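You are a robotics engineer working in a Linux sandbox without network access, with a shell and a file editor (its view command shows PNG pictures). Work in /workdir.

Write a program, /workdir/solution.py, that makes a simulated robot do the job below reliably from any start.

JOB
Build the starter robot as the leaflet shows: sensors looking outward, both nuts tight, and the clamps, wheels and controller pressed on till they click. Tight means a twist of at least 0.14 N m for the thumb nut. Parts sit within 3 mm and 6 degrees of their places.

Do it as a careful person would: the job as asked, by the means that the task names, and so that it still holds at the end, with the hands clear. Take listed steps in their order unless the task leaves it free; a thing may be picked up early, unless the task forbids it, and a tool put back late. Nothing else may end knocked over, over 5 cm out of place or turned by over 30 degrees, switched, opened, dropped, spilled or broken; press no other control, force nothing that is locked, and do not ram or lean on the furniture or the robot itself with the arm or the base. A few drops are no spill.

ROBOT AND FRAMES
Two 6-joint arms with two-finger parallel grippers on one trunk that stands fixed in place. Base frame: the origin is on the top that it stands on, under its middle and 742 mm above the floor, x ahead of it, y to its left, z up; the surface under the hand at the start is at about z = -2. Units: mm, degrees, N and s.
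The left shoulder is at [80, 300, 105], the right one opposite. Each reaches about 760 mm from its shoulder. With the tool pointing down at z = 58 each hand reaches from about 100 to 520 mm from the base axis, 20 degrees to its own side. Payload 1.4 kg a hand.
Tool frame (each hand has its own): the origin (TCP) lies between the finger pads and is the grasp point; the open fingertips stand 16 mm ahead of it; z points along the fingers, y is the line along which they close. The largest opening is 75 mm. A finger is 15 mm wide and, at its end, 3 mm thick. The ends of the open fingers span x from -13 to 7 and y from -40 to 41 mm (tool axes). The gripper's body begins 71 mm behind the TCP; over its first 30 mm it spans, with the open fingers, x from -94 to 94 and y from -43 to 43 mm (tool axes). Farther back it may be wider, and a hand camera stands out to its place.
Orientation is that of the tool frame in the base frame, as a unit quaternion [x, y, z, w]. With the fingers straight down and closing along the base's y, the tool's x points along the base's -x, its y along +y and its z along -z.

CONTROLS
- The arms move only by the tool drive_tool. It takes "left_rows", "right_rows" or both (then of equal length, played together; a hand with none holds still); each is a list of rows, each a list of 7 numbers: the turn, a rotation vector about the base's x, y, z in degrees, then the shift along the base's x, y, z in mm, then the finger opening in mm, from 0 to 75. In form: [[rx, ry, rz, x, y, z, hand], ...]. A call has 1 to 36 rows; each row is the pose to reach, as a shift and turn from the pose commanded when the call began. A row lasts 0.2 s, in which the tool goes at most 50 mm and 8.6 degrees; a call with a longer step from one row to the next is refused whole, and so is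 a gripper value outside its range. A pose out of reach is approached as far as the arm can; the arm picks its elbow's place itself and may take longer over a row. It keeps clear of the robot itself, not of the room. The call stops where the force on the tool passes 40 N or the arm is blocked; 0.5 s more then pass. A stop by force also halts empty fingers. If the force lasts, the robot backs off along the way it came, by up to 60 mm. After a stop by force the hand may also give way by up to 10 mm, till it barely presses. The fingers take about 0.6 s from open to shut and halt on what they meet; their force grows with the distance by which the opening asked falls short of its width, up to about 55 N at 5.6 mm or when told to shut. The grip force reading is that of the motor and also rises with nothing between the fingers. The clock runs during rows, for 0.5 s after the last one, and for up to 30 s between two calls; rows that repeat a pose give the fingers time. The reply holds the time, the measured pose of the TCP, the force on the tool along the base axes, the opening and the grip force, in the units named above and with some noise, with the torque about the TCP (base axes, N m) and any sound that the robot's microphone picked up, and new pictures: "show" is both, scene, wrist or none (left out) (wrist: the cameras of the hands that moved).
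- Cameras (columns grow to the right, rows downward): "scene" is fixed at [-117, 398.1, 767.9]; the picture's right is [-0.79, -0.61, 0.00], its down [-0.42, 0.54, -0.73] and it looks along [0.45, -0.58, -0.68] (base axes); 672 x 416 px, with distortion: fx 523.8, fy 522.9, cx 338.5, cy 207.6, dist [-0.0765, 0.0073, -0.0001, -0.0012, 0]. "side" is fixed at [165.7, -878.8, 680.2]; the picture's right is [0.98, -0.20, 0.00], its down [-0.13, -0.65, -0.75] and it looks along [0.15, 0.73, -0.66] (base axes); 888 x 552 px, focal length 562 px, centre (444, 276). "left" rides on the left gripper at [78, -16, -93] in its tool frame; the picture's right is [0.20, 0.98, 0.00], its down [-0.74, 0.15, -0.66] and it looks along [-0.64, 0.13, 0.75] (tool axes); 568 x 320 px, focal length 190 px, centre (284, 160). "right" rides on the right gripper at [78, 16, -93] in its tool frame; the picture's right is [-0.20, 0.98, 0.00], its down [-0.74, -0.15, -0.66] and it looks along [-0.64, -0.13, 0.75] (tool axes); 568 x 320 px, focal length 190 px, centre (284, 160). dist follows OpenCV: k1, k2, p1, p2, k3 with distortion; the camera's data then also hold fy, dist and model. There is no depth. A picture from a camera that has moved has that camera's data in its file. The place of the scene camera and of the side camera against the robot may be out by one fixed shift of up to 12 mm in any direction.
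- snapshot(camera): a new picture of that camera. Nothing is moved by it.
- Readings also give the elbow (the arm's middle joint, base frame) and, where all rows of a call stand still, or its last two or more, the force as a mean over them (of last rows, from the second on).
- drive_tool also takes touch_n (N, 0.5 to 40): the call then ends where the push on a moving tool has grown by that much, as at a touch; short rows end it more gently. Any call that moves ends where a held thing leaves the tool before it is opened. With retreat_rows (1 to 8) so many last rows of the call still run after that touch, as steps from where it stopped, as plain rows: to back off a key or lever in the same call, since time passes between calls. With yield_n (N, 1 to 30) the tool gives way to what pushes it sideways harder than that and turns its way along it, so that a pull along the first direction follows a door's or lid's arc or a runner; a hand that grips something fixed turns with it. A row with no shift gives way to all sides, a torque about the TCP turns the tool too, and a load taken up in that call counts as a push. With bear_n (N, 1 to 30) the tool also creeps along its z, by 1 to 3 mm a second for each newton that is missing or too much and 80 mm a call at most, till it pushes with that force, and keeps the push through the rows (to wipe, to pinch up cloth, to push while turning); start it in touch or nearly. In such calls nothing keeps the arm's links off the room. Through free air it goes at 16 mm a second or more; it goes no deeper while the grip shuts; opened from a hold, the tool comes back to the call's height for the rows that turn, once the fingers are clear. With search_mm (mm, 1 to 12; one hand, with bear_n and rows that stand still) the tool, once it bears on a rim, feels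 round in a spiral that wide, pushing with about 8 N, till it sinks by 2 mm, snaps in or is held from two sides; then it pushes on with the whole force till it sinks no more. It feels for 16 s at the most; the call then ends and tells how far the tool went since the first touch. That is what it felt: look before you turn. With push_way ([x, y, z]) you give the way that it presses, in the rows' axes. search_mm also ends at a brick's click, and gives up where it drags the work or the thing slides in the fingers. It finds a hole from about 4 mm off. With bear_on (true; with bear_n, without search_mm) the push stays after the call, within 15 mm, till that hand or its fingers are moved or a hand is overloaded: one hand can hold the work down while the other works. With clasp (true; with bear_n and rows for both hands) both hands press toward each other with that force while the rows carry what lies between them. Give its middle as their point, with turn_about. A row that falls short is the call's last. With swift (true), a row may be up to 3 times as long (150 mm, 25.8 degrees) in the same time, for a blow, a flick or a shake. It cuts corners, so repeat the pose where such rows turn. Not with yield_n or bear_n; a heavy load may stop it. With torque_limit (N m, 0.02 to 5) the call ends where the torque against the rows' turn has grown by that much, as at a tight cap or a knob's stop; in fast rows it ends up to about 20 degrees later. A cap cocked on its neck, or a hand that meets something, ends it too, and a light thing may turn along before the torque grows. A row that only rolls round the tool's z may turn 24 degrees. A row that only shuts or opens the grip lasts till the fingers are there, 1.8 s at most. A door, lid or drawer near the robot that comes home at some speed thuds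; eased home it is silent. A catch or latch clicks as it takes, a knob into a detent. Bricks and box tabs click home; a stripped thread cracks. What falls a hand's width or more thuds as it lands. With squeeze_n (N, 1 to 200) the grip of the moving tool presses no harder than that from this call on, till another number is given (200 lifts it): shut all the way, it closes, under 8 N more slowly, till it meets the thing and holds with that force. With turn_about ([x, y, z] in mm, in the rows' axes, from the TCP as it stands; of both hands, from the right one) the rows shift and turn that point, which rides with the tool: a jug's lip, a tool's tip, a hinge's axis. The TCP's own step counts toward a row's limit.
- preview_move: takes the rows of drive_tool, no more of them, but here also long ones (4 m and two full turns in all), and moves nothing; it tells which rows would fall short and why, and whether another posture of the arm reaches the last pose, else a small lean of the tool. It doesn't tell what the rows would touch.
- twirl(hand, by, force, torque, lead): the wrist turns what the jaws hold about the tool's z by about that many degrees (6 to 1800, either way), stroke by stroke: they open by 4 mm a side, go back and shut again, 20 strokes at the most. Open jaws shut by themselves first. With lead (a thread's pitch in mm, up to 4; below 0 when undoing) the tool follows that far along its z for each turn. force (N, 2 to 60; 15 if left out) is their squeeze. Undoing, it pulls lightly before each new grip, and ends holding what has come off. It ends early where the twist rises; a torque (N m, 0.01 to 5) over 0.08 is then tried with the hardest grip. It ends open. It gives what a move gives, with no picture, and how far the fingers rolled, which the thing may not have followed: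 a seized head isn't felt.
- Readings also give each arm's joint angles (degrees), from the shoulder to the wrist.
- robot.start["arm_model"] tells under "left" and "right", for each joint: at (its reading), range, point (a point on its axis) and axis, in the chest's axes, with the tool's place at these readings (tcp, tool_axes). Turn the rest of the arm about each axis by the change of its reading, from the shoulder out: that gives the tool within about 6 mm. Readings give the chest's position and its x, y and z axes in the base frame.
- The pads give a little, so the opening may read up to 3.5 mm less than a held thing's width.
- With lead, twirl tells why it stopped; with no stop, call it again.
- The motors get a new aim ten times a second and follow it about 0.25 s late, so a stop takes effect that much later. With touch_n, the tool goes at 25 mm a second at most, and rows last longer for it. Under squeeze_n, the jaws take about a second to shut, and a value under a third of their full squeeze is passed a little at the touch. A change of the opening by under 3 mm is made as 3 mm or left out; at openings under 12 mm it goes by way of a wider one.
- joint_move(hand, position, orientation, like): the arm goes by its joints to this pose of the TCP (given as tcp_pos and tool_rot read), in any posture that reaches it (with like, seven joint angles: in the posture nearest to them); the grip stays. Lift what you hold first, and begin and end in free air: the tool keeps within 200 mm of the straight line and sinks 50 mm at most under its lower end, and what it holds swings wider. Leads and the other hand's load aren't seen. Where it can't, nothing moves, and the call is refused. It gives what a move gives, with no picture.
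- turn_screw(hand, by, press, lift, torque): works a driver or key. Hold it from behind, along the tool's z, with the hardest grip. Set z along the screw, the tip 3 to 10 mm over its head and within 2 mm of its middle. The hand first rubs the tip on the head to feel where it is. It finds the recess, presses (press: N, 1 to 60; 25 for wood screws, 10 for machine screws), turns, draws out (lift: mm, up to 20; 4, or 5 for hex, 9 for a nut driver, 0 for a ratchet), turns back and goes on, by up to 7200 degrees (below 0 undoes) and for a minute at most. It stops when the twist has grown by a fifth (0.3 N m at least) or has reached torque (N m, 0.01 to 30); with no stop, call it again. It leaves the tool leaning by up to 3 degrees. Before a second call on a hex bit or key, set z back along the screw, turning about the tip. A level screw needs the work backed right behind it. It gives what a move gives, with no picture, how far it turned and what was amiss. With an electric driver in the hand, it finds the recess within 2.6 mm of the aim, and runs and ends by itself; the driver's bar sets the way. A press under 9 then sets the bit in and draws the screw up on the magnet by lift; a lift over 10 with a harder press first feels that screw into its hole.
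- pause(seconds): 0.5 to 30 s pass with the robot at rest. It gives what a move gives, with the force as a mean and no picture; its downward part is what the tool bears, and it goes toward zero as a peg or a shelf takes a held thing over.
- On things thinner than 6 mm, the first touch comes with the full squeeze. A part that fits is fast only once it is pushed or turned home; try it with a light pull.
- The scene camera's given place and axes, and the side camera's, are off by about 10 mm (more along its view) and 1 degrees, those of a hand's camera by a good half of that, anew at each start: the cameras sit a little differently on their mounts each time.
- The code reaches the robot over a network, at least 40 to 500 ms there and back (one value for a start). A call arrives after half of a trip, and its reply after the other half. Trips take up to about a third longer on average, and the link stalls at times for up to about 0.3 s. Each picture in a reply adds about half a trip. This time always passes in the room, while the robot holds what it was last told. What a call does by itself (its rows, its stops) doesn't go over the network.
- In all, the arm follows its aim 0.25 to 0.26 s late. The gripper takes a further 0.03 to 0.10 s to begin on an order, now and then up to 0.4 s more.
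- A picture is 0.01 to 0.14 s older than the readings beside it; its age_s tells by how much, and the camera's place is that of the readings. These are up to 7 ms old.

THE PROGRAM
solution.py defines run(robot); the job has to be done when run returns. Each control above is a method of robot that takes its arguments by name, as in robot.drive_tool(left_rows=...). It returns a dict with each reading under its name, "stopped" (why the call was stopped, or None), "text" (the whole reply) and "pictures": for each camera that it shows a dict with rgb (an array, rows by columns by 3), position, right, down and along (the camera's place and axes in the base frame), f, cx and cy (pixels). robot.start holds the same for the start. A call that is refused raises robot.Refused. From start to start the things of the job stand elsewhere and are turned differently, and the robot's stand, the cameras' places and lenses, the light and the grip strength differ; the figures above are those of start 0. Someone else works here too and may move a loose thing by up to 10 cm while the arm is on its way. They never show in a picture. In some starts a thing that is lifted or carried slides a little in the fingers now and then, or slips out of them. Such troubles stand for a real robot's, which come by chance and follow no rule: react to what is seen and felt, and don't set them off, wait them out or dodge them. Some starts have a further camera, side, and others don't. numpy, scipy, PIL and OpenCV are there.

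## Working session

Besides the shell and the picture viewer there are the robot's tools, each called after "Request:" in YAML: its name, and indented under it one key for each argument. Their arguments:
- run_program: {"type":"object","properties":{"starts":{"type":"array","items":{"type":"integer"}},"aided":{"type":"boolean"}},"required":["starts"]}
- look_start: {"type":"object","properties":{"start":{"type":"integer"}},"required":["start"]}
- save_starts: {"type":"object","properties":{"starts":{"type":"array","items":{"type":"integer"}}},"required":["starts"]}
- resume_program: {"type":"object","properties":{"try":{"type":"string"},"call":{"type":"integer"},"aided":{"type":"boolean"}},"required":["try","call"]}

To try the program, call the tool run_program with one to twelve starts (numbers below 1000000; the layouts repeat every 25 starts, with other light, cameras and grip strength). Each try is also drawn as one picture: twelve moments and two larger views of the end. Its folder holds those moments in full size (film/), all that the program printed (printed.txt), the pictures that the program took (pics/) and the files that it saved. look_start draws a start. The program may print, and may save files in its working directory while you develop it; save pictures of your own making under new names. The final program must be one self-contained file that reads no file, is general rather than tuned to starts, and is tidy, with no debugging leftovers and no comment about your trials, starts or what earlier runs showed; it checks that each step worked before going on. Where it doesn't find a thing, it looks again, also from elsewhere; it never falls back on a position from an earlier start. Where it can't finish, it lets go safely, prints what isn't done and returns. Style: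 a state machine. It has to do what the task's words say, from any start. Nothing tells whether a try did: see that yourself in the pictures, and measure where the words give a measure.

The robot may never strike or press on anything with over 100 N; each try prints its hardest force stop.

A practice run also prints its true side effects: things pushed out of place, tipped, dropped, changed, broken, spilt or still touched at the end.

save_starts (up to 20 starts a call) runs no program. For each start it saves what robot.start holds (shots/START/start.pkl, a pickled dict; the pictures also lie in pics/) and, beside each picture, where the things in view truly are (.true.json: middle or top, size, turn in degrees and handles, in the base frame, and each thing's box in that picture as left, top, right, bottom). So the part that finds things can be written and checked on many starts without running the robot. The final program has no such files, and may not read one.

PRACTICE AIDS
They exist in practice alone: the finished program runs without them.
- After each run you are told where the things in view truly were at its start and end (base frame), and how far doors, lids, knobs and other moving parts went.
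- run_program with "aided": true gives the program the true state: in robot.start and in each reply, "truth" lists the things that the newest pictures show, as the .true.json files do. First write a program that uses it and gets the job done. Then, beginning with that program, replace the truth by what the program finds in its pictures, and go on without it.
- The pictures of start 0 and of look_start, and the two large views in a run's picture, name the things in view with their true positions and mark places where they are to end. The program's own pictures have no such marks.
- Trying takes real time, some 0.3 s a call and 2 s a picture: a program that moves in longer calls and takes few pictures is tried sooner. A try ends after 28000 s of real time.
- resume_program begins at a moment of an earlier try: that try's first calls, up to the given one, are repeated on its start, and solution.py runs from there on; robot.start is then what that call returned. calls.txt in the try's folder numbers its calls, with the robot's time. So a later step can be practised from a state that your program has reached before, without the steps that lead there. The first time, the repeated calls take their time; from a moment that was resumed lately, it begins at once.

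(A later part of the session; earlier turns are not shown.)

```bash
cd /workdir; cat src/g_arms.py src/h_room.py src/i_eyes.py
```

```text
# ------------------------------------------------------------------ moving one arm

READING_SIGNS = {"left": np.array([-1, 1, 1, 1, -1, -1]), "right": np.ones(6)}
STIFFNESS = np.array([100.0, 100, 100, 10, 10, 10])
WIDE = 75.0


class Trouble(Exception):
    """A step did not work out."""


class Arm:
    """One arm with its readings, its camera and what it holds. Poses given to it are true ones."""

    def __init__(self, hand, world, call):
        self.hand, self.world, self.call = hand, world, call
        self.joints = self.command = self.held = self.pinch = self.first_hold = None
        self.gap = self.opening = WIDE
        self.force = self.torque = np.zeros(3)
        self.mount, self.busy = MOUNTS[hand], False

    def read(self, reply):
        angles = np.array(reply[self.hand + "_joint angles"])[[0, 1, 3, 4, 5, 6]] - (0, 0, 0, 0, 90, 0)
        pose = shift(*reply[self.hand + "_tcp_pos"])
        pose[:3, :3] = Rotation.from_quat(reply[self.hand + "_tool_rot"]).as_matrix()
        pose[:3, :3] = between(forward(self.hand, angles * READING_SIGNS[self.hand]), pose, 0.4)[:3, :3]
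        joints = inverse(self.hand, pose)
        if self.joints is not None and np.abs(joints - self.joints).max() > 0.3:
            self.world.travel(self.hand, np.abs(joints - self.joints).max())
        self.joints, self.gap = joints, reply[self.hand + "_finger_gap"]
        self.force = np.array(reply.get(self.hand + "_mean force", reply[self.hand + "_force"]))
        self.torque = np.array(reply[self.hand + "_torque"])

    @property
    def tool(self):
        return self.world.tool(self.hand, self.joints)

    @property
    def camera(self):
        return self.tool @ self.mount

    def joints_for(self, pose):
        return self.world.joints(self.hand, pose)

    @property
    def lag(self):
        """By how much the soft joints trail their command."""
        return np.zeros(6) if self.command is None else self.command - self.joints

    def send(self, commands, opening=None, show=None, **options):
        """One row for each commanded posture. An unknown command is first set to where the arm is."""
        if opening is not None:
            self.opening = float(np.clip(opening, 0, WIDE))
        if self.command is None:
            self.command = np.clip(self.joints, LOWEST + 1, HIGHEST - 1)
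            pose = forward(self.hand, self.command)
            self.call("joint_move", hand=self.hand, position=pose[:3, 3].tolist(),
                      orientation=Rotation.from_matrix(pose[:3, :3]).as_quat().tolist())
        commands = np.clip(commands, LOWEST + 0.3, HIGHEST - 0.3)
        for first in range(0, len(commands), 36):
            start, part = forward(self.hand, self.command), commands[first:first + 36]
            rows = [np.r_[apart(start, forward(self.hand, joints)), self.opening].tolist() for joints in part]
            if show and first + 36 >= len(commands):
                options["show"] = show
            reply = self.call("drive_tool", **{self.hand + "_rows": rows}, **options)
            if reply["stopped"] or "out of reach" in reply["text"]:
                self.command = self.joints if "now the measured one" in reply["text"] else None
                break
            self.command = part[-1]
        return reply

    def play(self, postures, opening=None, **options):
        """Goes through the postures, leading the joints by as much as they trail now."""
        return self.send(np.add(postures, self.lag), opening, **options)

    def ease(self, lag, **options):
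        """Takes back the push that has built up since the joints trailed by lag."""
        return self.send(postures_between(self.hand, self.joints + self.lag, self.joints + lag, 8), **options)

    def line(self, goal, pace=20.0, start=None):
        """The postures on the straight way to goal, pace mm apart at most."""
        start = self.tool if start is None else start
        step = to_step(inv(start) @ goal)
        count = int(max(length(step[:3]) / min(8, pace / 2), length(step[3:]) / pace)) + 1
        return [self.joints_for(between(start, goal, (index + 1) / count)) for index in range(count)]

    def move(self, goal, pace=20.0, **options):
        postures = self.line(goal, pace)
        return self.play(postures + postures[-1:] * ("show" in options), **options)

    def grip(self, opening, **options):
        return self.play([self.joints], opening, **options)

    def strain(self, force):
        """By how much to lead the soft joints so that they push with this force where the tool is now."""
        frames = joint_frames(self.hand, self.joints)
        tip = carry(frames[-1], (0, 0, 16))
        torques = np.array([np.cross(tip - frame[:3, 3], force) @ frame[:3, axis] for frame, axis in zip(frames, AXES)])
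        return torques / 1000 / STIFFNESS / RAD


# ------------------------------------------------------------------ the room that the arms have

HAND_HULL = Solid([box((-92, 13), (-50, 50), (-110, -55), DARK), box((-88, -55), (-45, 45), (-60, -45), DARK),
                   box((55, 97), (-36, 36), (-130, -82), DARK), rod(-44, 0, 36, (-250, -110), DARK, 8)])
HAND_POINTS = HAND_HULL.skeleton(12)
HAND = Kind("hand", 0, Solid(HAND_HULL.pieces + fingers(20).pieces))
FIXTURES = Solid([rod(0, 0, 62, (0, 120), DARK), rod(-15, 0, 40, (120, 700), DARK),
                  *[rod(*BASE[hand][:2], 55, (0, 170), DARK) for hand in HANDS],
                  *[box((14, 106), (BASE[hand][1] - 108, BASE[hand][1] + 108), (-5, 8), DARK) for hand in HANDS]])
AMPLE = 15.0
WALLS = np.array([610.0, 200.0])
INWARD = {"left": -1, "right": 1}
DRAWN_IN, TUCKED = (0, 102, 80), (-10, 121, 81)


def folded(swing, fold=TUCKED, roll=0.0):
    """The posture in which the shoulder, elbow and wrist take this fold."""
    return np.r_[swing, fold, 0, np.clip(roll, -45, 45)]


def link_points(hand, joints):
    """Points along the middle of an arm, from its shoulder to its camera."""
    frames = joint_frames(hand, joints)
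    marks = [frame[:3, 3] for frame in frames[1:5]] + list(carry(frames[-1], [(-50, 0, -70), (0, 0, -25), (55, 0, -95)]))
    return np.vstack([np.linspace(a, b, int(length(b - a) / 35) + 2) for a, b in zip(marks, marks[1:])])


@functools.lru_cache(maxsize=None)
def finger_shape(gap):
    solid = fingers(gap)
    return solid, solid.skeleton(3)


def gap_between(one, other, pose):
    """The distance between two (solid, points) pairs, the other at pose in the frame of the one."""
    if length(carry(pose, other[0].middle) - one[0].middle) > one[0].radius + other[0].radius + 2 * AMPLE:
        return 2 * AMPLE
    return min(one[0].distance(carry(pose, other[1]), 2 * AMPLE), other[0].distance(carry(inv(pose), one[1]), 2 * AMPLE))


class Room:
    """The arms and the things, and the free ways among them."""

    def __init__(self, robot):
        self.robot, self.world, self.things, self.clicks = robot, World(), [], 0
        self.arms = [Arm(hand, self.world, self.call) for hand in HANDS]
        self.take_in(robot.start)

    def take_in(self, reply):
        for arm in self.arms:
            arm.read(reply)
        self.clicks += "click" in reply["text"]
        return reply

    def call(self, control, **arguments):
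        try:
            return self.take_in(getattr(self.robot, control)(**arguments))
        except self.robot.Refused as refusal:
            raise Trouble(f"{control} was refused: {refusal}")

    def other(self, arm):
        return self.arms[arm is self.arms[0]]

    def holder(self, thing):
        return next((arm for arm in self.arms if arm.held is thing), None)

    def pose(self, thing):
        arm = self.holder(thing)
        return (arm.tool if arm else self.world.pose(thing.place)) @ thing.offset

    def add(self, kind, rest, pose, spread):
        thing = Thing(kind, self.world.new_place(), rest)
        self.world.put(thing.place, pose @ inv(rest), spread)
        self.things.append(thing)
        return thing

    def obstacles(self, *ignored):
        """The kinds and poses of the things that lie about, and of a hand that is at work."""
        return ([(thing.kind, self.pose(thing)) for thing in self.things if thing not in ignored and not self.holder(thing)] +
                [(HAND, arm.tool) for arm in self.arms if arm.busy and arm not in ignored])

    def clearance(self, arm, tool, gap, obstacles, load=None):
        """How many mm the arm has to spare with its tool at this pose; the fingers need none, the rest some."""
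        table, back, hand, tips = self.world.table, inv(tool), (HAND_HULL, HAND_POINTS), finger_shape(round(gap))
        hull = carry(tool, HAND_POINTS)
        spare = [AMPLE, carry(tool, tips[0].corners)[:, 2].min() - table, hull[:, 2].min() - table - 3,
                 FIXTURES.distance(np.vstack([hull, carry(tool, tips[0].corners)]), 2 * AMPLE) - 6]
        if load:
            spare.append(carry(tool @ load.offset, load.kind.solid.corners)[:, 2].min() - table)
        for kind, pose in obstacles:
            shape, tall = (kind.solid, kind.skeleton), kind.name == "leaflet"
            spare += [gap_between(tips, shape, back @ pose) - 8 * tall, gap_between(hand, shape, back @ pose) - 3 - 8 * tall]
            if tall:
                links = carry(inv(pose), link_points(arm.hand, inverse(arm.hand, tool))[7:-8])
                spare += [kind.solid.distance(links, 80) - 50, (WALLS - links[:, :2]).min() - 45,
                          (WALLS - carry(inv(pose), hull)[:, :2]).min() - 15]
            if load:
                spare.append(gap_between((load.kind.solid, load.kind.skeleton), shape, inv(load.offset) @ back @ pose))
        return min(spare)

    def raised(self, arm, joints, height):
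        """The posture with the tool lifted to this height."""
        pose = forward(arm.hand, joints)
        return np.clip(inverse(arm.hand, shift(z=max(height - pose[2, 3], 0)) @ pose), LOWEST + 4, HIGHEST - 4)

    def route(self, arm, goal, gap):
        """Postures that lead to the posture goal through free air."""
        start, obstacles = arm.joints, self.obstacles(arm)

        def spare(joints):
            return self.clearance(arm, self.world.tool(arm.hand, joints), gap, obstacles, arm.held)

        needed = min(10, spare(start) - 1, spare(goal) - 1)
        detours = [[]] + [[self.raised(arm, start, height), *drawn_in, self.raised(arm, goal, height)]
                          for drawn_in in ([], *([folded(joints[0], fold, joints[5]) for joints in (start, goal)] for fold in (DRAWN_IN, TUCKED)))
                          for height in (85, 110, 140)]
        for detour in detours:
            marks = [start, *detour, goal]
            if all(spare(joints) >= needed for a, b in zip(marks, marks[1:]) for joints in postures_between(arm.hand, a, b, 16)):
                return [joints for a, b in zip(marks, marks[1:]) for joints in postures_between(arm.hand, a, b, 44) + [b]]
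        raise Trouble(f"the {arm.hand} arm has no free way")

    def travel(self, arm, goal, opening=None, **options):
        """Takes the arm to the posture goal; the other arm first gets out of its way, unless it is at work."""
        postures = self.route(arm, goal, max(arm.gap, opening or 0))
        if not self.other(arm).busy:
            self.make_way(self.other(arm), np.vstack([link_points(arm.hand, joints) for joints in postures]))
        return self.follow(arm, postures, opening, **options)

    def make_way(self, arm, swept):
        """Folds the arm and swings it aside if it is near these points."""
        def distance(joints):
            return length(link_points(arm.hand, joints)[:, None] - swept).min()

        aside = [folded(swing * INWARD[arm.hand]) for swing in (0, -25, 25, -50, -75, 50, -100, 75, -125, 100)]
        for joints in sorted([arm.joints, *aside], key=lambda joints: -min(distance(joints), 215)):
            if distance(joints) > 180 and joints is arm.joints:
                return
            if distance(joints) > 180 and self.clearance(arm, self.world.tool(arm.hand, joints), arm.gap, self.obstacles(arm)) > 5:
                with contextlib.suppress(Trouble):
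                    self.follow(arm, self.route(arm, joints, arm.gap))
                    return
        raise Trouble(f"the {arm.hand} arm cannot get out of the way")

    def follow(self, arm, postures, opening=None, **options):
        """Plays the postures, and goes on after a row that fell a little short."""
        goal = postures[-1]
        for _ in range(5):
            reply = arm.play(postures + [goal] * ("show" in options), opening, **options)
            misses = np.abs(np.subtract(postures, arm.joints)).max(1)
            if reply["stopped"] or "meet" in reply["text"]:
                break
            if misses[-1] < 5 or length(apart(forward(arm.hand, arm.joints), forward(arm.hand, goal))) < 12:
                return reply
            postures = postures[misses.argmin() + 1:] or [goal]
        raise Trouble(f"the {arm.hand} arm did not arrive")


# ------------------------------------------------------------------ keeping track of things with the hand cameras

SEEN, WELL_SEEN = 0.3, 0.5
NUDGES = np.array([(0, 0, 0), (2, 2, 2), (7, 7, 5)])
FIRM_HOLD = np.array([0.7, 1.2, 0.8, 0.8, 0.2, 0.4])
SLID_HOLD = np.array([2.0, 10.0, 2.0, 4.0, 0.4, 4.0])


class Watcher(Room):
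    def find_mount(self, arm, pictures):
        """Finds how the camera sits on the hand from the fingers in (picture, gap, up) triples."""
        usual = pose = inv(MOUNTS[arm.hand])
        firmness = 1 / np.array([0.4, 0.4, 0.4, 3, 3, 7]) ** 2
        for reach, blur in ((24, 10), (20, 8), (14, 5), (10, 3), (6, 2), (4, 1), (3, 0.6)):
            matches = [Match(picture, [(fingers(gap), pose), (housing(arm.hand, gap), pose)], 0, up, reach)
                       for picture, gap, up in pictures]
            for _ in range(4):
                back = restep(inv(pose))
                weight, pull = (np.mean(terms, 0) for terms in zip(*[match.pull(pose, blur) for match in matches]))
                pose = pose @ to_pose(np.linalg.solve(weight + (back.T * firmness) @ back,
                                                      pull + back.T @ (firmness * to_step(usual @ inv(pose)))))
        arm.mount = inv(pose)

    def in_view(self, arm, picture, farthest):
        """The things that the picture should show, the largest first."""
        sizes = {}
        for thing in self.things:
            middle = carry(inv(arm.camera) @ self.pose(thing), thing.kind.solid.middle)
            size = thing.kind.solid.radius / max(middle[2], 1) * picture.f
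            if middle[2] > 30 and length(middle) < farthest + thing.kind.solid.radius and picture.holds(picture.project(middle), -size / 2):
                sizes[thing] = size
        return sorted(sizes, key=sizes.get, reverse=True)

    def scene(self, arm, things):
        view, hand = inv(arm.camera), inv(arm.mount)
        return ([(thing.kind.solid, view @ self.pose(thing)) for thing in things] +
                [(fingers(arm.gap), hand), (housing(arm.hand, arm.gap), hand)])

    def track(self, arm, picture, things, thing, nudges):
        """Fits a thing on the table where it is expected, or else as if nudged, and learns from it; gives its support."""
        scene, index = self.scene(arm, things), things.index(thing)
        slopes = self.world.slopes(arm.hand, arm.joints, thing.place, self.pose(thing))
        doubt, own = slopes @ self.world.cov @ slopes.T, slopes[:, thing.place]
        best, best_nudge = Sighting(SAME), nudges[0]
        for nudge in nudges:
            seen = sight(picture, scene, index, arm.camera[2, :3], 2 * doubt + own * nudge ** 2 @ own.T)
            if seen.count > 15 and seen.support > 1.12 * best.support:
                best, best_nudge = seen, nudge
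            if best.support > WELL_SEEN:
                break
        if best.support > SEEN:
            self.world.loosen(thing.place, best_nudge)
            self.world.learn(slopes, best.weight, best.pull + best.weight @ to_step(inv(scene[index][1]) @ best.pose))
        return best.support

    def track_held(self, arm, picture, things):
        """Fits the thing in the fingers, which may have slid; gives its support."""
        thing = arm.held
        thing.offset = arm.first_hold
        scene, about_pads = self.scene(arm, things), restep(shift(z=-PAD) @ thing.offset)
        firm, slid = (sight(picture, scene, things.index(thing), arm.camera[2, :3], about_pads * spread ** 2 @ about_pads.T)
                      for spread in (FIRM_HOLD, SLID_HOLD))
        if slid.support > max(SEEN, 1.2 * firm.support):
            arm.first_hold, firm = arm.mount @ slid.pose, slid
        thing.offset = arm.mount @ firm.pose
        return firm.support

    def look(self, arm, reply, *wanted):
        """Takes in the picture of a reply; gives the support of each thing that it tried."""
        picture = Picture(reply["pictures"][arm.hand])
        things = self.in_view(arm, picture, 300)
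        loose = [thing for thing in things if thing.kind.pinches and not thing.seat and not self.holder(thing) and thing not in wanted]
        supports = {thing: self.track(arm, picture, things, thing, NUDGES if thing in wanted else NUDGES[:1])
                    for thing in [*wanted, *loose[:3]] if thing in things and not self.holder(thing)}
        if arm.held in things:
            supports[arm.held] = self.track_held(arm, picture, things)
        return collections.defaultdict(float, supports)
```

```bash
cd /workdir; cat src/ib_survey.py src/j_plans.py
```

```text
# ------------------------------------------------------------------ looking over the table

CELLS = np.mgrid[-90:900:25, -750:751:25, 10:11].reshape(3, -1).T.astype(float)
NARROW = 14.0
CLEAR_FIND, LEAFLET_FOUND = 0.38, 150


def stated_camera(data):
    pose = shift(*data["position"])
    pose[:3, :3] = Rotation.from_matrix(np.c_[data["right"], data["down"], data["along"]]).as_matrix()
    return pose


def around(point, width):
    """A bell of height 1 over the cells of the table."""
    return np.exp(-0.5 * (length(CELLS[:, :2] - point[:2]) / width) ** 2)


class Surveyor(Watcher):
    def __init__(self, robot):
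        super().__init__(robot)
        self.leaflet, self.unseen, self.upset = None, np.ones(len(CELLS)), set()
        self.views = [(arm, arm.joints, Picture(robot.start["pictures"][arm.hand])) for arm in self.arms]
        for arm, _, picture in self.views:
            self.find_mount(arm, [(picture, arm.gap, arm.camera[2, :3])])

    def middle(self, thing):
        return carry(self.pose(thing), thing.kind.solid.middle)

    def all_of(self, kind):
        return [thing for thing in self.things if thing.kind is kind]

    def loose(self, thing):
        return bool(thing.kind.colours) and not thing.seat and not self.holder(thing)

    def hand_views(self):
        return [(picture, self.world.tool(arm.hand, joints) @ arm.mount) for arm, joints, picture in self.views]

    def locate_leaflet(self):
        """Finds the leaflet in the first pictures, or else with the arms tucked in and turned to and fro."""
        fixed = [data for camera, data in self.robot.start["pictures"].items() if camera not in HANDS]
        for swing in (None, 0, 35, -35, 70):
            for arm in self.arms * (swing is not None):
                goal = folded(self.views[HANDS.index(arm.hand)][1][0] + max(swing, 0) * INWARD[arm.hand], roll=swing)
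                reply = self.follow(arm, postures_between(arm.hand, arm.joints, goal, 30), NARROW, show="both")
                self.views.append((arm, arm.joints, Picture(reply["pictures"][arm.hand])))
                fixed[0] = reply["pictures"]["scene"]
            pose, score = find_leaflet([(Picture(data), stated_camera(data)) for data in fixed] + self.hand_views())
            if score > LEAFLET_FOUND:
                self.leaflet = self.add(KINDS["leaflet"], SAME, pose, 0)
                return
        raise Trouble("the leaflet was not found")

    def refine_leaflet(self):
        pose, score = find_leaflet(self.hand_views()[-10:], self.pose(self.leaflet))
        if score > LEAFLET_FOUND:
            self.world.put(self.leaflet.place, pose, 0)

    def kit_area(self, points):
        """How likely a part is to lie at these points: the kit is spread in front of the leaflet and beside it."""
        along, back, _ = np.moveaxis(carry(inv(self.pose(self.leaflet)), points), -1, 0)
        return (np.clip((590 - np.abs(along)) / 170, 0, 1) * np.clip((560 + back) / 160, 0, 1) *
                (back < np.where(np.abs(along) < 200, 20, 170)))

    def sharpness(self, arm, tool):
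        """For each cell of the table, how well the hand's camera shows it from this pose, from 0 to 1."""
        picture, view, hand = self.views[HANDS.index(arm.hand)][2], inv(tool @ arm.mount), inv(arm.mount)
        points = carry(view, CELLS)
        seen = (points[:, 2] > 20) & picture.holds(picture.project(points), 22) & (length(points) < FARTHEST + 40)
        scene = [(fingers(NARROW + 10), hand), (fingers(0), hand), (housing(arm.hand, NARROW), hand), (FIXTURES, view),
                 (LEAFLET, view @ self.pose(self.leaflet))]
        seen[seen] = render(scene, points[seen] / points[seen, 2:], np.zeros(3))[0] < 0
        return seen * np.clip((FARTHEST + 40 - length(points)) / 150, 0, 1)

    def viewpoints(self, margin):
        """The poses from which the table can be looked at, each with its arm and what it shows."""
        found, leaflet = [], self.pose(self.leaflet)
        obstacles = self.obstacles() + [(self.leaflet.kind, leaflet @ shift(x, -margin)) for x in (-margin, margin)]
        stances = [(reach, 105, 0, roll) for reach in (170, 250, 330, 410) for roll in (-100, -50, 0, 50, 100)]
        stances += [(reach, height, tilt, roll) for reach, height, tilt in ((490, 105, -15), (580, 105, -35)) for roll in (-80, -35, 0, 35, 80)]
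        for arm, swing, (reach, height, tilt, roll) in itertools.product(self.arms, range(-75, 106, 15), stances):
            tool = (shift(*BASE[arm.hand][:2], height) @ turn(z=swing * INWARD[arm.hand]) @ shift(reach) @
                    turn(y=tilt) @ DOWN @ turn(z=roll))
            if (self.kit_area(tool[:3, 3]) > 0 and joint_room(arm.joints_for(tool)) > 2 and
                    self.clearance(arm, tool, NARROW, obstacles) > 12):
                found.append((arm, tool, self.sharpness(arm, tool)))
        return found

    def spot(self, arm, picture):
        """The clear finds of a picture, no two at one place; doubtful ones draw the next looks."""
        built = [thing for thing in self.things if thing.seat or self.holder(thing) or thing is self.leaflet]
        built += self.all_of(KINDS["chassis"]) * any(thing.seat for thing in built)
        robot = [(FIXTURES, inv(arm.camera)), (HAND.solid, inv(arm.camera) @ self.other(arm).tool)]
        view = Overhead(picture, arm.camera, self.world.table, self.scene(arm, built) + robot, lambda points: self.kit_area(points) > 0)
        kinds = [kind for kind in KINDS.values() if kind.colours and sum(thing.kind is kind for thing in built) < kind.count]
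        finds = [find for kind in kinds for find in view.finds(kind, kind.rests if kind in self.upset else [SAME])]
        clear = []
        for find in sorted(finds, key=lambda find: -find.score - find.support - min(find.kind.solid.radius, 30) / 100):
            if any(length(unit(find.middle) * length(other.middle) - other.middle) <
                   0.75 * max(find.kind.solid.radius, min(other.kind.solid.radius, 45)) for other in clear):
                continue
            if find.support > CLEAR_FIND and find.shown > 0.7 and find.hue > 0:
                clear.append(find)
            elif find.support > 0.3 and find.hue > 0.3 and len(self.all_of(find.kind)) < find.kind.count:
                self.unseen *= 1 + 3 * around(carry(arm.camera, find.middle), 20)
        return clear, view

    def surprise(self, arm, find, thing):
        """The slopes, weight and size of the turn and shift from where a thing is expected to a find."""
        middle, found = self.middle(thing), arm.camera @ find.pose
        slopes = self.world.slopes(arm.hand, arm.joints, thing.place, shift(*middle))[2:]
        sight_line, period = np.r_[0, unit(carry(arm.camera, find.middle) - arm.camera[:3, 3])], thing.kind.period(find.rest)
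        yaw = (yaw_of(found @ inv(self.pose(thing))) + period / 2) % period - period / 2
        alike = find.rest is thing.offset and abs(yaw) < 30
        weight = np.diag([alike * (period > 45) / 7 ** 2, *[1 / 2.5 ** 2] * 3]) - np.outer(sight_line, sight_line) / 2.51 ** 2
        return slopes, weight, np.r_[yaw, carry(arm.camera, find.middle) - middle], alike

    def oddness(self, arm, find, thing):
        slopes, weight, miss, _ = self.surprise(arm, find, thing)
        return miss @ np.linalg.solve(np.eye(4) + weight @ slopes @ self.world.cov @ slopes.T, weight @ miss)

    def credit(self, arm, find, thing):
        """Learns from a find that shows this thing."""
        slopes, weight, miss, alike = self.surprise(arm, find, thing)
        self.world.learn(slopes, weight, weight @ miss)
        worth = np.clip((find.support - 0.3) / 0.15, 0, 1.5) * min(250 / length(find.middle), 1) ** 2
        thing.belief, thing.lead = min(thing.belief + worth, 2.3), min(thing.lead + (1 if alike else -1) * find.lead * worth, 0.3)
        if thing.lead < 0:
            thing.offset, thing.lead = find.rest, -thing.lead
            self.world.put(thing.place, arm.camera @ find.pose @ inv(find.rest), (3, 3, 7))

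    def scan(self, arm, reply):
        """Takes in the parts that the picture of a reply shows, and doubts those that it should show and doesn't."""
        picture = Picture(reply["pictures"][arm.hand])
        self.views.append((arm, arm.joints, picture))
        self.unseen *= 1 - 0.8 * self.sharpness(arm, arm.tool)
        finds, view = self.spot(arm, picture)
        missed = [thing for thing in self.things if self.loose(thing)]
        while finds:
            pairs = [(self.oddness(arm, find, thing), find, thing) for find in finds for thing in missed if thing.kind is find.kind]
            oddness, find, thing = min(pairs + [(20, finds[0], None)], key=lambda pair: pair[0])
            finds.remove(find)
            missed = [other for other in missed if other is not thing]
            self.credit(arm, find, thing or self.add(find.kind, find.rest, arm.camera @ find.pose, (200, 200, 40)))
        for thing in missed:
            thing.belief -= 0.7 * view.shows(carry(inv(arm.camera), self.middle(thing)))
        self.weed(missed)

    def weed(self, missed):
        """Forgets things that are disbelieved, one too many of their kind, or a piece of a larger one."""
        for kind in KINDS.values():
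            ranked = sorted(self.all_of(kind), key=lambda thing: -thing.belief - 9 * (not self.loose(thing)) + 0.1 * (thing in missed))
            larger = [other for other in self.things if other.kind.solid.radius > kind.solid.radius + 5 and other.belief > 1]
            for index, thing in enumerate(ranked):
                within = any(other.kind.solid.distance(carry(inv(self.pose(other)), [self.middle(thing)]), 9) < 3 and
                             (other not in missed or thing in missed) for other in larger)
                if self.loose(thing) and (thing.belief < 0 or within or (index >= kind.count and ranked[kind.count - 1].sure)):
                    self.things.remove(thing)

    def lacking(self, kinds):
        return [kind for kind in kinds if sum(thing.sure for thing in self.all_of(kind)) < kind.count]

    def survey(self, kinds, looks):
        """Looks from one place after another until all parts of these kinds are known for sure."""
        used = []
        for count in range(looks):
            if not self.lacking(kinds):
                break
            if count in (0, 5, 10):
                if count:
                    self.refine_leaflet()
                viewpoints = self.viewpoints(50 if len(self.views) < 9 else 10)
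            interest = self.unseen * self.kit_area(CELLS) * any(len(self.all_of(kind)) < kind.count for kind in kinds)
            interest += sum(4 * around(self.middle(thing), 15) for thing in self.things if thing.kind in kinds and not thing.sure)
            arm, tool, _ = max(viewpoints, key=lambda view: view[2] @ interest * all(length(apart(view[1], old)) > 30 for old in used))
            used.append(tool)
            with contextlib.suppress(Trouble):
                self.scan(arm, self.travel(arm, arm.joints_for(tool), NARROW, show="wrist"))


# ------------------------------------------------------------------ choosing arms, grasps and places

PICK_ROOM, LOOSE, HOVER = 14.0, 3.0, 50.0
RELAY_COST = 12.0
HULL_CORNERS = HAND_HULL.corners[ConvexHull(HAND_HULL.corners).vertices]


@dataclass(eq=False)
class Stance:
    """How an arm holds a part at a station: the grasp, and which of the part's twins it is taken on."""
    station: "Station"
    arm: Arm
    grasp: Grasp
    twin: np.ndarray
    cost: float


class Station:
    """A pose of a part and the ways in which the arms can hold it there; their room is checked when they are asked for."""

    def __init__(self, room, kind, pose, obstacles, cost=0.0, seat=None, rest=None, lies=None):
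        self.room, self.kind, self.pose, self.obstacles, self.checked = room, kind, pose, obstacles, {}
        self.seat, self.rest, self.lies = seat, rest, lies
        self.tools = (pose @ np.array(kind.twins))[None] @ np.array([grasp.tool for grasp in kind.grasps])[:, None]
        self.hovers = self.tools @ shift(z=-HOVER)
        lean = np.arccos(np.clip(-self.tools[..., 2, 2], -1, 1)) / RAD
        cost = cost + (lean / (11 if seat else 20)) ** 2 + np.array([grasp.pinch.cost / 2 for grasp in kind.grasps])[:, None]
        if seat:
            chassis = pose @ inv(seat.pose)
            self.hovers = shift(*chassis[:3, :3] @ seat.way * (seat.entry + 3) + (0, 0, 25)) @ self.tools
            cost = cost + 1 - self.tools[..., :2, 0] @ unit(chassis[:2, 3] - pose[:2, 3])
        height = (self.tools[..., 2, :3] @ HULL_CORNERS.T).min(-1) + self.tools[..., 2, 3] - room.world.table
        self.costs = []
        for arm in room.arms:
            off = room.world.state[FIRST[arm.hand] + OFFSETS]
            spare = np.minimum(*(joint_room(inverse(arm.hand, tools) - off) for tools in (self.tools, self.hovers)))
            crowded = np.maximum(320 - length(pose[:2, 3] - BASE[room.other(arm).hand][:2]), 0) / 6
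            self.costs.append(np.where((spare > 4) & (lean < 62) & (height > 2), cost + crowded + np.maximum(16 - spare, 0) ** 2 / 40, np.inf))
        self.bounds = np.min(self.costs, axis=2)

    def best(self, side, index):
        """The cheapest stance with room for this arm and grasp, or None."""
        if (side, index) not in self.checked:
            arm, grasp, costs = self.room.arms[side], self.kind.grasps[index], self.costs[side][index]
            gap, best = min(grasp.pinch.width + (LOOSE if self.seat else PICK_ROOM), WIDE), None
            for twin in np.argsort(costs):
                if costs[twin] >= (best.cost if best else np.inf):
                    break
                tool, hover = self.room.over_table(self.tools[index, twin], gap), self.hovers[index, twin]
                spare = AMPLE if tool[2, 3] - self.tools[index, twin, 2, 3] < 4 else -1
                for pose in (tool, between(tool, hover, 0.3), hover):
                    spare = min(spare, self.room.clearance(arm, pose, gap, self.obstacles)) if spare > -1 else spare
                cost = costs[twin] + 6 * max(1.5 - spare, 0)
                if spare > (-1 if self.seat else 0.5) and cost < (best.cost if best else np.inf):
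                    best = Stance(self, arm, grasp, self.kind.twins[twin], cost)
            self.checked[side, index] = best
            self.bounds[side, index] = best.cost if best else np.inf
        return self.checked[side, index]


def carry_costs(heres, theres):
    """The least that it can cost to carry a part from each of some stations to each of others."""
    bounds = np.array([there.bounds for there in theres]).reshape(len(theres), -1)
    return np.array([(here.bounds.ravel() + bounds).min(1) for here in heres])


def settle(here, there):
    """The two stances that seem cheapest for a carry, or None if they had yet to be checked."""
    key = np.unravel_index((here.bounds + there.bounds).argmin(), here.bounds.shape)
    if key in here.checked and key in there.checked:
        return here.best(*key), there.best(*key)
    if here.best(*key):
        there.best(*key)
    return None


def first_carry(starts, goals, relays=(), stops=0):
    """The cost and the first two stances of the cheapest way from a start to a goal with so many stops at relays."""
    legs = list(zip([starts] + [[take for _, take in relays]] * stops, [[put for put, _ in relays]] * stops + [goals]))
    while starts and goals and (relays or not stops):
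        totals, sources = np.zeros(len(starts)), []
        for heres, theres in legs:
            costs = totals[:, None] + carry_costs(heres, theres)
            totals = costs.min(0)
            sources.append(costs.argmin(0))
        if np.isinf(totals.min()):
            break
        index, carries = totals.argmin(), []
        for (heres, theres), source in zip(legs[::-1], sources[::-1]):
            carries.append(settle(heres[source[index]], theres[index]))
            index = source[index]
        if all(carries):
            return totals.min(), carries[-1]
    return np.inf, None


class Planner(Surveyor):
    @property
    def chassis(self):
        return self.all_of(KINDS["chassis"])[0]

    def over_table(self, tool, gap):
        """The tool's pose, raised as far as its fingertips need to clear the table."""
        lowest = carry(tool, finger_shape(round(gap))[0].corners)[:, 2].min()
        return shift(z=max(self.world.table + 1.6 - lowest, 0)) @ tool

    def room_at(self, points, *ignored):
        """How far each of these points on the table is from the nearest thing."""
        outlines = [carry(pose, kind.skeleton) for kind, pose in self.obstacles(*ignored)] + [FIXTURES.skeleton(15)]
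        behind = carry(inv(self.pose(self.leaflet)), points)[:, 1] > -30
        return KDTree(np.vstack(outlines)[:, :2]).query(points[:, :2])[0] * (self.kit_area(points) > 0.4) * ~behind

    def free_spots(self, kind, *ignored):
        """Roomy places that were seen to be bare and that one arm or both reach well, each with a cost."""
        room = self.room_at(CELLS, *ignored) - kind.solid.radius
        strain = [(np.maximum(np.abs(length(CELLS[:, :2] - BASE[hand][:2]) - 330) - 70, 0) / 50) ** 2 for hand in HANDS]
        cost = np.where(room > 18, (np.maximum(70 - room, 0) / 25) ** 2 + 6 * np.minimum(self.unseen, 1), np.inf)
        cost += length(CELLS - self.middle(self.chassis)) / 150
        spots = {}
        for wanted in (*strain, sum(strain)):
            total = cost + wanted
            for _ in range(3):
                spots[total.argmin()] = cost[total.argmin()]
                total = np.where(length(CELLS - CELLS[total.argmin()]) < 60, np.inf, total)
        return [(CELLS[index], cost) for index, cost in spots.items()]

    def relays(self, kind, *ignored):
        """Pairs of stations at which a part can be put down, if need be leaning so that it tips upright, and taken again."""
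        obstacles, pairs = self.obstacles(*ignored), []
        for ((x, y, _), cost), (rest, leans) in itertools.product(self.free_spots(kind, *ignored), kind.stands()):
            for yaw in np.arange(0, kind.period(rest), 45):
                lies = shift(x, y, self.world.table) @ turn(z=yaw) @ rest
                take = Station(self, kind, lies, obstacles)
                for lean in leans:
                    pose = lies @ turn(y=lean)
                    pose = shift(z=self.world.table - carry(pose, kind.solid.corners)[:, 2].min()) @ pose
                    pairs.append((Station(self, kind, pose, obstacles, RELAY_COST + cost + (lean / 9) ** 2, rest=rest, lies=lies), take))
        return pairs

    def seat_stations(self, seats, chassis=None):
        """The stations of these seats, with the chassis where it is or at another pose."""
        change = SAME if chassis is None else chassis @ inv(self.pose(self.chassis))
        built = [thing for thing in self.things if thing.place is self.chassis.place and not self.holder(thing)]
        obstacles = self.obstacles(*built) + [(thing.kind, change @ self.pose(thing)) for thing in built]
        return [Station(self, seat.kind, change @ self.pose(self.chassis) @ seat.pose, obstacles, seat=seat) for seat in seats]

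    def plan(self, seats):
        """The loose part to take next for one of these seats, and the stances to take it and to put it."""
        kind = seats[0].kind
        starts = {Station(self, kind, self.pose(thing), self.obstacles(thing)): thing for thing in self.all_of(kind) if self.loose(thing)}
        goals, relays = self.seat_stations(seats), None
        cost, stances = first_carry(list(starts), goals)
        for stops in (1, 2):
            if cost > (RELAY_COST + 8) * stops ** 2:
                relays = relays or self.relays(kind)
                cost, stances = min((cost, stances), first_carry(list(starts), goals, relays, stops), key=lambda way: way[0])
        if not stances:
            raise Trouble(f"no {kind.name} can be brought to its place")
        log("plan", kind.name, round(cost), stances[0].arm.hand, stances[0].station.pose[:2, 3], stances[1].station.pose[:2, 3], tilts(stances))
        return starts[stances[0].station], *stances
```

```bash
cd /workdir; cat src/k_skills.py exp/b1.py dev/aid.py dev/rec.py mk.sh; cat runs/022_start6/dbg.txt | tail -90
```

```text
# ------------------------------------------------------------------ taking, setting down and fitting parts

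PUSHES = (8, 13, 18, 23, 28)
HOME = 1.2


class Lost(Trouble):
    """A thing is not where it was thought to be."""

    def __init__(self, thing):
        super().__init__(f"the {thing.kind.name} is not where it was")
        self.thing = thing


class Handler(Planner):
    def watch(self, arm, reply, thing):
        """Takes in a picture that has to show the thing, and what the arm holds."""
        supports = self.look(arm, reply, thing)
        for wanted in (arm.held, thing):
            if wanted and supports[wanted] < SEEN * (0.5 if wanted is arm.held else 1):
                raise Lost(wanted)
        return supports

    def pick(self, thing, stance):
        arm, pinch = stance.arm, stance.grasp.pinch
        gap = min(pinch.width + PICK_ROOM, WIDE)

        def tool(back):
            return self.over_table(self.pose(thing) @ stance.twin @ stance.grasp.tool, gap) @ shift(z=-back)

        self.watch(arm, self.travel(arm, arm.joints_for(tool(HOVER)), gap, show="wrist"), thing)
        self.watch(arm, arm.move(tool(22), show="wrist"), thing)
        self.look(arm, arm.move(tool(6), 8, show="wrist"), thing)
        arm.move(tool(0), 4)
        self.look(arm, arm.grip(pinch.width + 5, show="wrist"), thing)
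        pads = shift(z=-PAD) @ inv(arm.tool) @ self.pose(thing) @ stance.twin @ stance.grasp.tool @ shift(z=PAD)
        arm.grip(0, squeeze_n=30)
        if not -4 < arm.gap - pinch.width < 2:
            raise Lost(thing)
        if thing.kind.name + " stand" in KINDS and thing.offset is SAME:
            self.things.append(Thing(KINDS[thing.kind.name + " stand"], thing.place, SAME))
        pads = to_pose(to_step(pads) * (0, 1, 0, 1, 0, 1))
        arm.held, arm.pinch = thing, pinch
        arm.first_hold = thing.offset = shift(z=PAD) @ pads @ shift(z=-PAD) @ inv(stance.grasp.tool)
        arm.move(shift(z=12) @ arm.tool @ shift(z=-3), 5)
        self.watch(arm, arm.move(shift(z=10) @ arm.tool @ shift(z=-25), show="wrist"), thing)
        log(" picked", round(arm.gap - pinch.width, 1), to_step(thing.offset @ stance.grasp.tool))

    def release(self, arm, room):
        arm.grip(arm.pinch.width + room)
        arm.held = None

    def lower(self, arm, height, way=(0, 0, 1)):
        """Goes against the way until height() is nil or the tool is held up; tells whether it went all the way."""
        while height() > 0.3:
            before = height()
            step = min(before + 0.7, 10)
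            arm.move(shift(*np.multiply(way, -step)) @ arm.tool, 2.5)
            if before - height() < step - 2.5 or before - height() < 0.3:
                break
        return height() < HOME

    def set_down(self, thing, stance):
        """Puts the held part on the table at a station."""
        arm, station = stance.arm, stance.station

        def tool(height):
            return shift(z=height) @ station.pose @ stance.twin @ inv(thing.offset)

        def height():
            return carry(self.pose(thing), thing.kind.solid.corners)[:, 2].min() - self.world.table + 2

        self.watch(arm, self.travel(arm, arm.joints_for(tool(35)), show="wrist"), thing)
        self.watch(arm, arm.move(tool(6), 10, show="wrist"), thing)
        lag = arm.lag
        self.lower(arm, height)
        arm.ease(lag)
        log(" set", round(height() - 2, 1))
        lies = shift(*self.middle(thing) - carry(station.lies, thing.kind.solid.middle)) @ station.lies
        self.release(arm, PICK_ROOM)
        thing.place, thing.offset = self.world.new_place(), station.rest
        self.world.put(thing.place, lies @ inv(station.rest), (3, 3, 4))
        self.watch(arm, arm.move(arm.tool @ shift(z=-HOVER), 8, show="wrist"), thing)

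    def seat_tool(self, thing, stance, height):
        """The tool's pose with the held part that far short of its seat."""
        seat = stance.station.seat
        return self.pose(self.chassis) @ shift(*np.multiply(seat.way, height)) @ seat.pose @ stance.twin @ inv(thing.offset)

    def seat_error(self, thing, stance):
        """The turn and shift of the held part from its seat, in the chassis' axes."""
        middle = shift(*thing.kind.solid.middle)
        return apart(stance.station.seat.pose @ stance.twin @ middle, inv(self.pose(self.chassis)) @ self.pose(thing) @ middle)

    def seat_height(self, thing, stance):
        return self.seat_error(thing, stance)[3:] @ stance.station.seat.way

    def wiggle(self, arm, way, radius):
        """Circles once across the way."""
        one = unit(np.cross(way, (0.3, 0.4, 0.5)))
        sizes = radius * np.r_[0.5, np.ones(8), 0.5, 0]
        steps = [size * (one * np.cos(0.9 * index) + np.cross(way, one) * np.sin(0.9 * index)) for index, size in enumerate(sizes)]
        return arm.play([arm.joints_for(shift(*step) @ arm.tool) for step in steps])

    def line_up(self, thing, stance):
        """Brings the held part to just short of where it meets its seat."""
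        arm, seat = stance.arm, stance.station.seat
        for height in (9, 4.5, 1.8, 4, 1.8, 4, 1.8):
            self.watch(arm, arm.move(self.seat_tool(thing, stance, seat.entry + height), 6, show="wrist"), self.chassis)
            if height < 2 and length(np.cross(self.seat_error(thing, stance)[3:], seat.way)) < 0.8:
                break

    def enter(self, thing, stance):
        """Starts the held part into its seat, feeling round where it meets the rim."""
        arm, seat = stance.arm, stance.station.seat
        hover = shift(z=25) @ self.seat_tool(thing, stance, seat.entry + 3)
        self.watch(arm, self.travel(arm, arm.joints_for(hover), show="wrist"), self.chassis)
        for _ in range(4):
            self.line_up(thing, stance)
            log(" above", self.seat_error(thing, stance))
            lag, way = arm.lag, self.pose(self.chassis)[:3, :3] @ seat.way
            arm.move(self.seat_tool(thing, stance, seat.entry - 3), 2)
            for radius in (1.5, 2.5, 3.5, 4.5, None):
                log("  in", self.seat_error(thing, stance), arm.force)
                if self.seat_height(thing, stance) < seat.entry - 1.5:
                    return lag
                if radius:
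                    self.wiggle(arm, way, radius)
            arm.ease(lag)
            self.world.loosen(self.chassis.place, 1)
        raise Trouble(f"the {thing.kind.name} does not go in")

    def push(self, arm, lag, force):
        """Presses with a force and lets off again."""
        arm.ease(lag + arm.strain(force))
        log("  push", force.round(), arm.force)
        self.world.loosen(self.chassis.place, 1)
        return arm.ease(lag, show="wrist")

    def fit(self, thing, stance):
        """Puts the held part into its seat and presses it home."""
        arm, seat, clicks = stance.arm, stance.station.seat, self.clicks
        lag = self.enter(thing, stance)
        way, height = self.pose(self.chassis)[:3, :3] @ seat.way, functools.partial(self.seat_height, thing, stance)
        for force in PUSHES:
            self.lower(arm, height, way)
            self.look(arm, self.push(arm, lag, -way * force), self.chassis)
            log("  pushed", self.seat_error(thing, stance), self.clicks - clicks)
            if self.clicks > clicks or (height() < HOME and not seat.clicks):
                break
        self.release(arm, LOOSE)
        thing.place, thing.offset, thing.seat = self.chassis.place, seat.pose, seat
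        self.look(arm, arm.move(arm.tool @ shift(z=-40), 8, show="wrist"), self.chassis)


def main(robot):
    t=time.time(); w=Handler(robot)
    if STATE: restore(w,STATE)
    else:
        w.locate_leaflet(); w.survey([k for k in KINDS.values() if k.pinches],36); w.refine_leaflet(); report(w)
    for name in ('motor','motor','clamp','clamp'):
        for k in range(3):
            seats=[s for s in SEATS if s.kind.name==name and not any(t.seat is s for t in w.things)]
            if not seats: break
            save(w); t=time.time(); th,a,b=w.plan(seats); log('t',round(time.time()-t))
            w.pick(th,a)
            if b.station.seat: w.fit(th,b); break
            w.set_down(th,b)
    save(w)
np.set_printoptions(precision=1,suppress=True,linewidth=200)
TRUE={'robot chassis':('chassis',0),'motor clamp':('clamp',180),'wall sensor':('sensor',0),'drive wheel':('wheel',197),'spacer':('spacer',0),'thumb nut':('nut',0),'yellow battery':('battery',0),'deck board':('deck',0),'square motor':('motor',0)}
def note(**k): REC.log[-1][2].setdefault('notes',{}).update(k)
def N(): return len(REC.log)-1
_look=Watcher.look
def look(self,arm,reply,*wanted):
    s=_look(self,arm,reply,*wanted)
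    note(**{'look':(arm.hand,arm.gap,arm.mount,[(t.kind.name,inv(arm.camera)@self.pose(t),s.get(t)) for t in self.things])})
    return s
Watcher.look=look
def from_truth(w,robot):
    for t in robot.start['truth']:
        if t['name'] in TRUE:
            n,y=TRUE[t['name']]; k=KINDS[n]
            th=w.add(k,SAME,shift(*t['centre'][:2])@turn(z=t['yaw']+y)@shift(*-k.solid.middle[:2]),(1,1,12 if n=='wheel' else 2))
            if n=='chassis': w.chassis=th
    for arm in w.arms:
        w.find_mount(arm,[(Picture(robot.start['pictures'][arm.hand]),arm.gap,arm.camera[2,:3])])
def extra(reply):
    return ' | '.join(l for l in reply['text'].split('\n') if not re.match(r'clock|left_|right_|chest|\w+ joints allow|truth|pictures|stops so far',l))[:260]
NAMES={k:v[0] for k,v in TRUE.items()}
_scan=Surveyor.scan
def scan(self,arm,reply):
    _scan(self,arm,reply)
    note(**{'look':(arm.hand,arm.gap,arm.mount,[(t.kind.name,inv(arm.camera)@self.pose(t),None) for t in self.things])})
Surveyor.scan=scan
def report(w):
    T=[e[2]['truth'] for e in REC.log if 'truth' in e[2]]; out=[]
    for t in (T[-1] if T else []):
        if t['name'] not in NAMES: continue
        e=min([(length(w.middle(th)[:2]-t['centre'][:2])) for th in w.all_of(KINDS[NAMES[t['name']]])],default=999)
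        out.append(f"{e:.0f}" if e<12 else f"{NAMES[t['name']]}{t['centre'][:2]}:{e:.0f}")
    print('err',*out,'| lack',[k.name for k in w.lacking([k for k in KINDS.values() if k.colours])],'unsure',[(t.kind.name,w.middle(t)[:2].round().tolist()) for t in w.things if w.loose(t) and not t.sure],'table',round(w.world.table,1))


LOG=open('dbg.txt','w') if __name__!='solution' and 'newlog' not in globals() else None
def log(*a): print(N(),*a,file=LOG,flush=True)
def tilts(sts): return [round(np.arcsin((s.station.pose@s.twin@s.grasp.tool)[2,0])/RAD) for s in sts]
_take=Room.take_in
def take_in(self,reply):
    if N() and extra(reply): log('   >',extra(reply))
    return _take(self,reply)
Room.take_in=take_in
def snapshot(w):
    idx=lambda x,xs:next((i for i,y in enumerate(xs) if y is x),None)
    return dict(state=w.world.state,cov=w.world.cov,unseen=w.unseen,upset=[k.name for k in w.upset],
      things=[(t.kind.name,t.place,t.offset,idx(t.offset,t.kind.rests),idx(t.seat,SEATS),t.belief,t.lead) for t in w.things],
      arms=[(a.mount,a.command,a.opening) for a in w.arms])
def save(w):
    pickle.dump(snapshot(w),open(f'state_{N()}.pkl','wb')); note(world=(w.world.state,None,[(t.kind.name,t.place,t.offset) for t in w.things]))
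def restore(w,s):
    w.world.state,w.world.cov,w.unseen,w.upset=s['state'],s['cov'],s['unseen'],{KINDS[k] for k in s['upset']}
    w.things=[Thing(KINDS[k],p,o if r is None else KINDS[k].rests[r],None if se is None else SEATS[se],b,l) for k,p,o,r,se,b,l in s['things']]
    w.leaflet=w.all_of(KINDS['leaflet'])[0]; w.views*=6
    for a,v in zip(w.arms,s['arms']): a.mount,a.command,a.opening=v
STATE=None




import pickle, time, traceback
class Rec:
    def __init__(s, robot):
        s.r=robot; s.start=robot.start; s.Refused=robot.Refused; s.log=[]; s.keep('start',{},robot.start)
    def keep(s,name,args,r):
        d={k:v for k,v in r.items() if k!='pictures'}
        d['pictures']={c:{k:v for k,v in p.items() if k!='rgb'} for c,p in r.get('pictures',{}).items()}
        s.log.append((name,args,d))
    def __getattr__(s,name):
        def f(**a):
            try: r=getattr(s.r,name)(**a)
            except s.Refused as e:
                s.log.append((name,a,{'refused':str(e)})); raise
            s.keep(name,a,r); return r
        return f
def run(robot):
    global REC
    REC=Rec(robot)
    try: main(REC)
    except Exception as e: print("CRASH",repr(e),[(f.name,f.lineno) for f in traceback.extract_tb(e.__traceback__)][-5:])
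    finally: pickle.dump(REC.log,open('log.pkl','wb'))
#!/bin/bash
# [RESUME=runs/X/state_N.pkl] ./mk.sh exp/X.py
cd /workdir; cat src/*.py dev/rec.py dev/aid.py "$@" > solution.py
[ -n "$RESUME" ] && echo "import base64; STATE=pickle.loads(base64.b64decode('$(base64 -w0 $RESUME)'))" >> solution.py
python3 -c "import solution"
39 plan motor 2 right [235.5 -62.3] [ 322.3 -112.1] [0, 0]
39 t 0
47  picked -0.7 [ 0.3  1.3 -1.4 -0.7 -0.3 -1.3]
51  above [ 0.3 -0.4  0.1  0.6  0.3 10.7]
52   in [0.1 0.1 0.2 0.3 0.2 5.5] [ 1.1 -0.1  0.7]
54   push [-0. -0. -8.] [ 0.4 -0.3  7.2]
55   pushed [-0.3  0.1  0.2  0.   0.1  5.3] 0
57   push [ -0.  -0. -13.] [ 0.   0.1 10.4]
58   pushed [-0.4  0.1  0.2  0.2  0.2  5.4] 0
60   push [ -0.  -0. -18.] [-0.7  0.5 13. ]
61   pushed [-0.5  0.2  0.1 -0.2  0.5  5.4] 0
63   push [ -0.  -0. -23.] [-1.5  0.9 16.3]
64   pushed [-0.6 -0.   0.  -0.5  0.3  5. ] 0
66   push [ -0.  -0. -28.] [-2.   1.5 20.5]
67   pushed [-0.6  0.5  0.1 -0.3  0.3  5.1] 0
69 plan motor 19 right [171.9 116.5] [ 369.4 -111.8] [-11, -11]
69 t 0
78  picked -0.7 [ 0.3  0.4 -2.5 -1.4 -0.6 -0.3]
82  above [ 0.1 -0.5 -0.2 -0.1  0.5  9.4]
83   in [-0.  -0.1 -0.2  0.2  0.2  7.2] [2.3 1.6 1. ]
85   push [-0. -0. -8.] [-1.5  0.2  3.9]
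86   pushed [-0.5  0.7  0.1 -0.7 -0.8  5.9] 0
88   push [ -0.  -0. -13.] [-0.1  1.5  8.7]
89   pushed [-1.1  1.2  0.2 -0.3 -0.6  5.9] 0
91   push [ -0.  -0. -18.] [ 2.2  2.  13.2]
92   pushed [-1.6  1.2  0.5  0.2 -0.6  5.8] 0
94   push [ -0.  -0. -23.] [ 2.3  0.9 16.8]
95   pushed [-1.8  1.8  0.8  0.3 -0.7  5.7] 0
97   push [ -0.  -0. -28.] [ 1.2  1.2 20.6]
98   pushed [-1.7  2.4  1.2  0.2 -0.6  5.6] 0
100 plan clamp 33 left [220.8 160.3] [264.9  -4.9] [34, -45]
100 t 1
108  picked -1.2 [-0.4 -0.9  0.  -0.9  0.1  3.5]
113  set 1.2
115 plan clamp 9 right [265.7  -7.7] [ 328.1 -118.3] [0, 0]
115 t 0
124  picked -0.9 [ 2.2  2.7 -0.8 -1.  -0.4 -3.2]
130  above [-0.2  0.2  0.   0.3  0.7 18.6]
131   in [-0.1  0.4 -0.   0.2  0.4 18.1] [-0.6  0.   3. ]
132   in [-0.1  0.4  0.   0.3 -0.1 17.1] [-0.2 -0.8  2.7]
133   in [ 0.1 -0.2  0.2  1.  -0.3 14.2] [-0.8 -0.2  0.3]
135   push [-0. -0. -8.] [-0.7 -0.7  2. ]
136   pushed [ 1.3 -1.5  0.5  0.8 -0.5  3.5] 0
138   push [ -0.  -0. -13.] [ 0.2 -0.7  9.6]
139   pushed [ 1.6 -1.3  0.5  0.6 -0.6  3.3] 0
141   push [ -0.  -0. -18.] [-1.4  0.2 14.3]
142   pushed [ 2.  -1.   0.6  0.7 -0.7  3.2] 0
144   push [ -0.  -0. -23.] [ 0.8 -0.2 20. ]
145   pushed [ 2.4 -0.8  0.6  0.8 -0.6  3. ] 0
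147   push [ -0.  -0. -28.] [ 0.8  0.2 23.1]
148   pushed [ 2.7 -1.   0.8  0.8 -0.6  2.9] 0
150 plan clamp 54 right [410.8  11.2] [260.   0.] [-22, -22]
150 t 1
158  picked -1.2 [ 0.2  1.3 -1.1  2.8 -0.5  4.5]
163  set 0.8
165 plan clamp 39 left [260.   0.] [385.   43.1] [-45, 34]
165 t 0
174  picked -0.9 [ 0.2  2.7 -0.3  1.9  0.1  1.4]
178  set 0.4
180 plan clamp 14 right [386.   44.8] [ 373.8 -120.2] [-11, -11]
180 t 0
189  picked -1.2 [ 1.2  1.9 -0.8  0.7 -0.5  2.7]
193  above [-0.2  0.1  0.3  0.1  0.  18.4]
194   in [-0.1 -0.1 -0.1  0.5 -0.7 13.9] [ 0.  -0.6  0.1]
196   push [-0. -0. -8.] [-1.  -1.2  5.6]
197   pushed [ 0.4 -0.1 -0.5  0.6 -0.3  9.5] 0
199   push [ -0.  -0. -13.] [ 0.1  0.7 11.6]
200   pushed [ 0.9 -0.2 -1.1  0.4 -0.6  9.2] 0
202   push [ -0.  -0. -18.] [ 0.5  0.5 14.2]
203   pushed [ 1.3 -0.5 -1.4  1.6 -0.6  9.4] 0
205   push [ -0.  -0. -23.] [-0.8 -1.4 16.6]
206   pushed [ 1.3 -1.5 -0.6  2.3 -0.8  7. ] 0
208    > heard: snap
208   push [ -0.  -0. -28.] [ 2.3  1.1 20.7]
209   pushed [ 1.6 -2.2 -0.8  2.3 -0.8  2.4] 0
```

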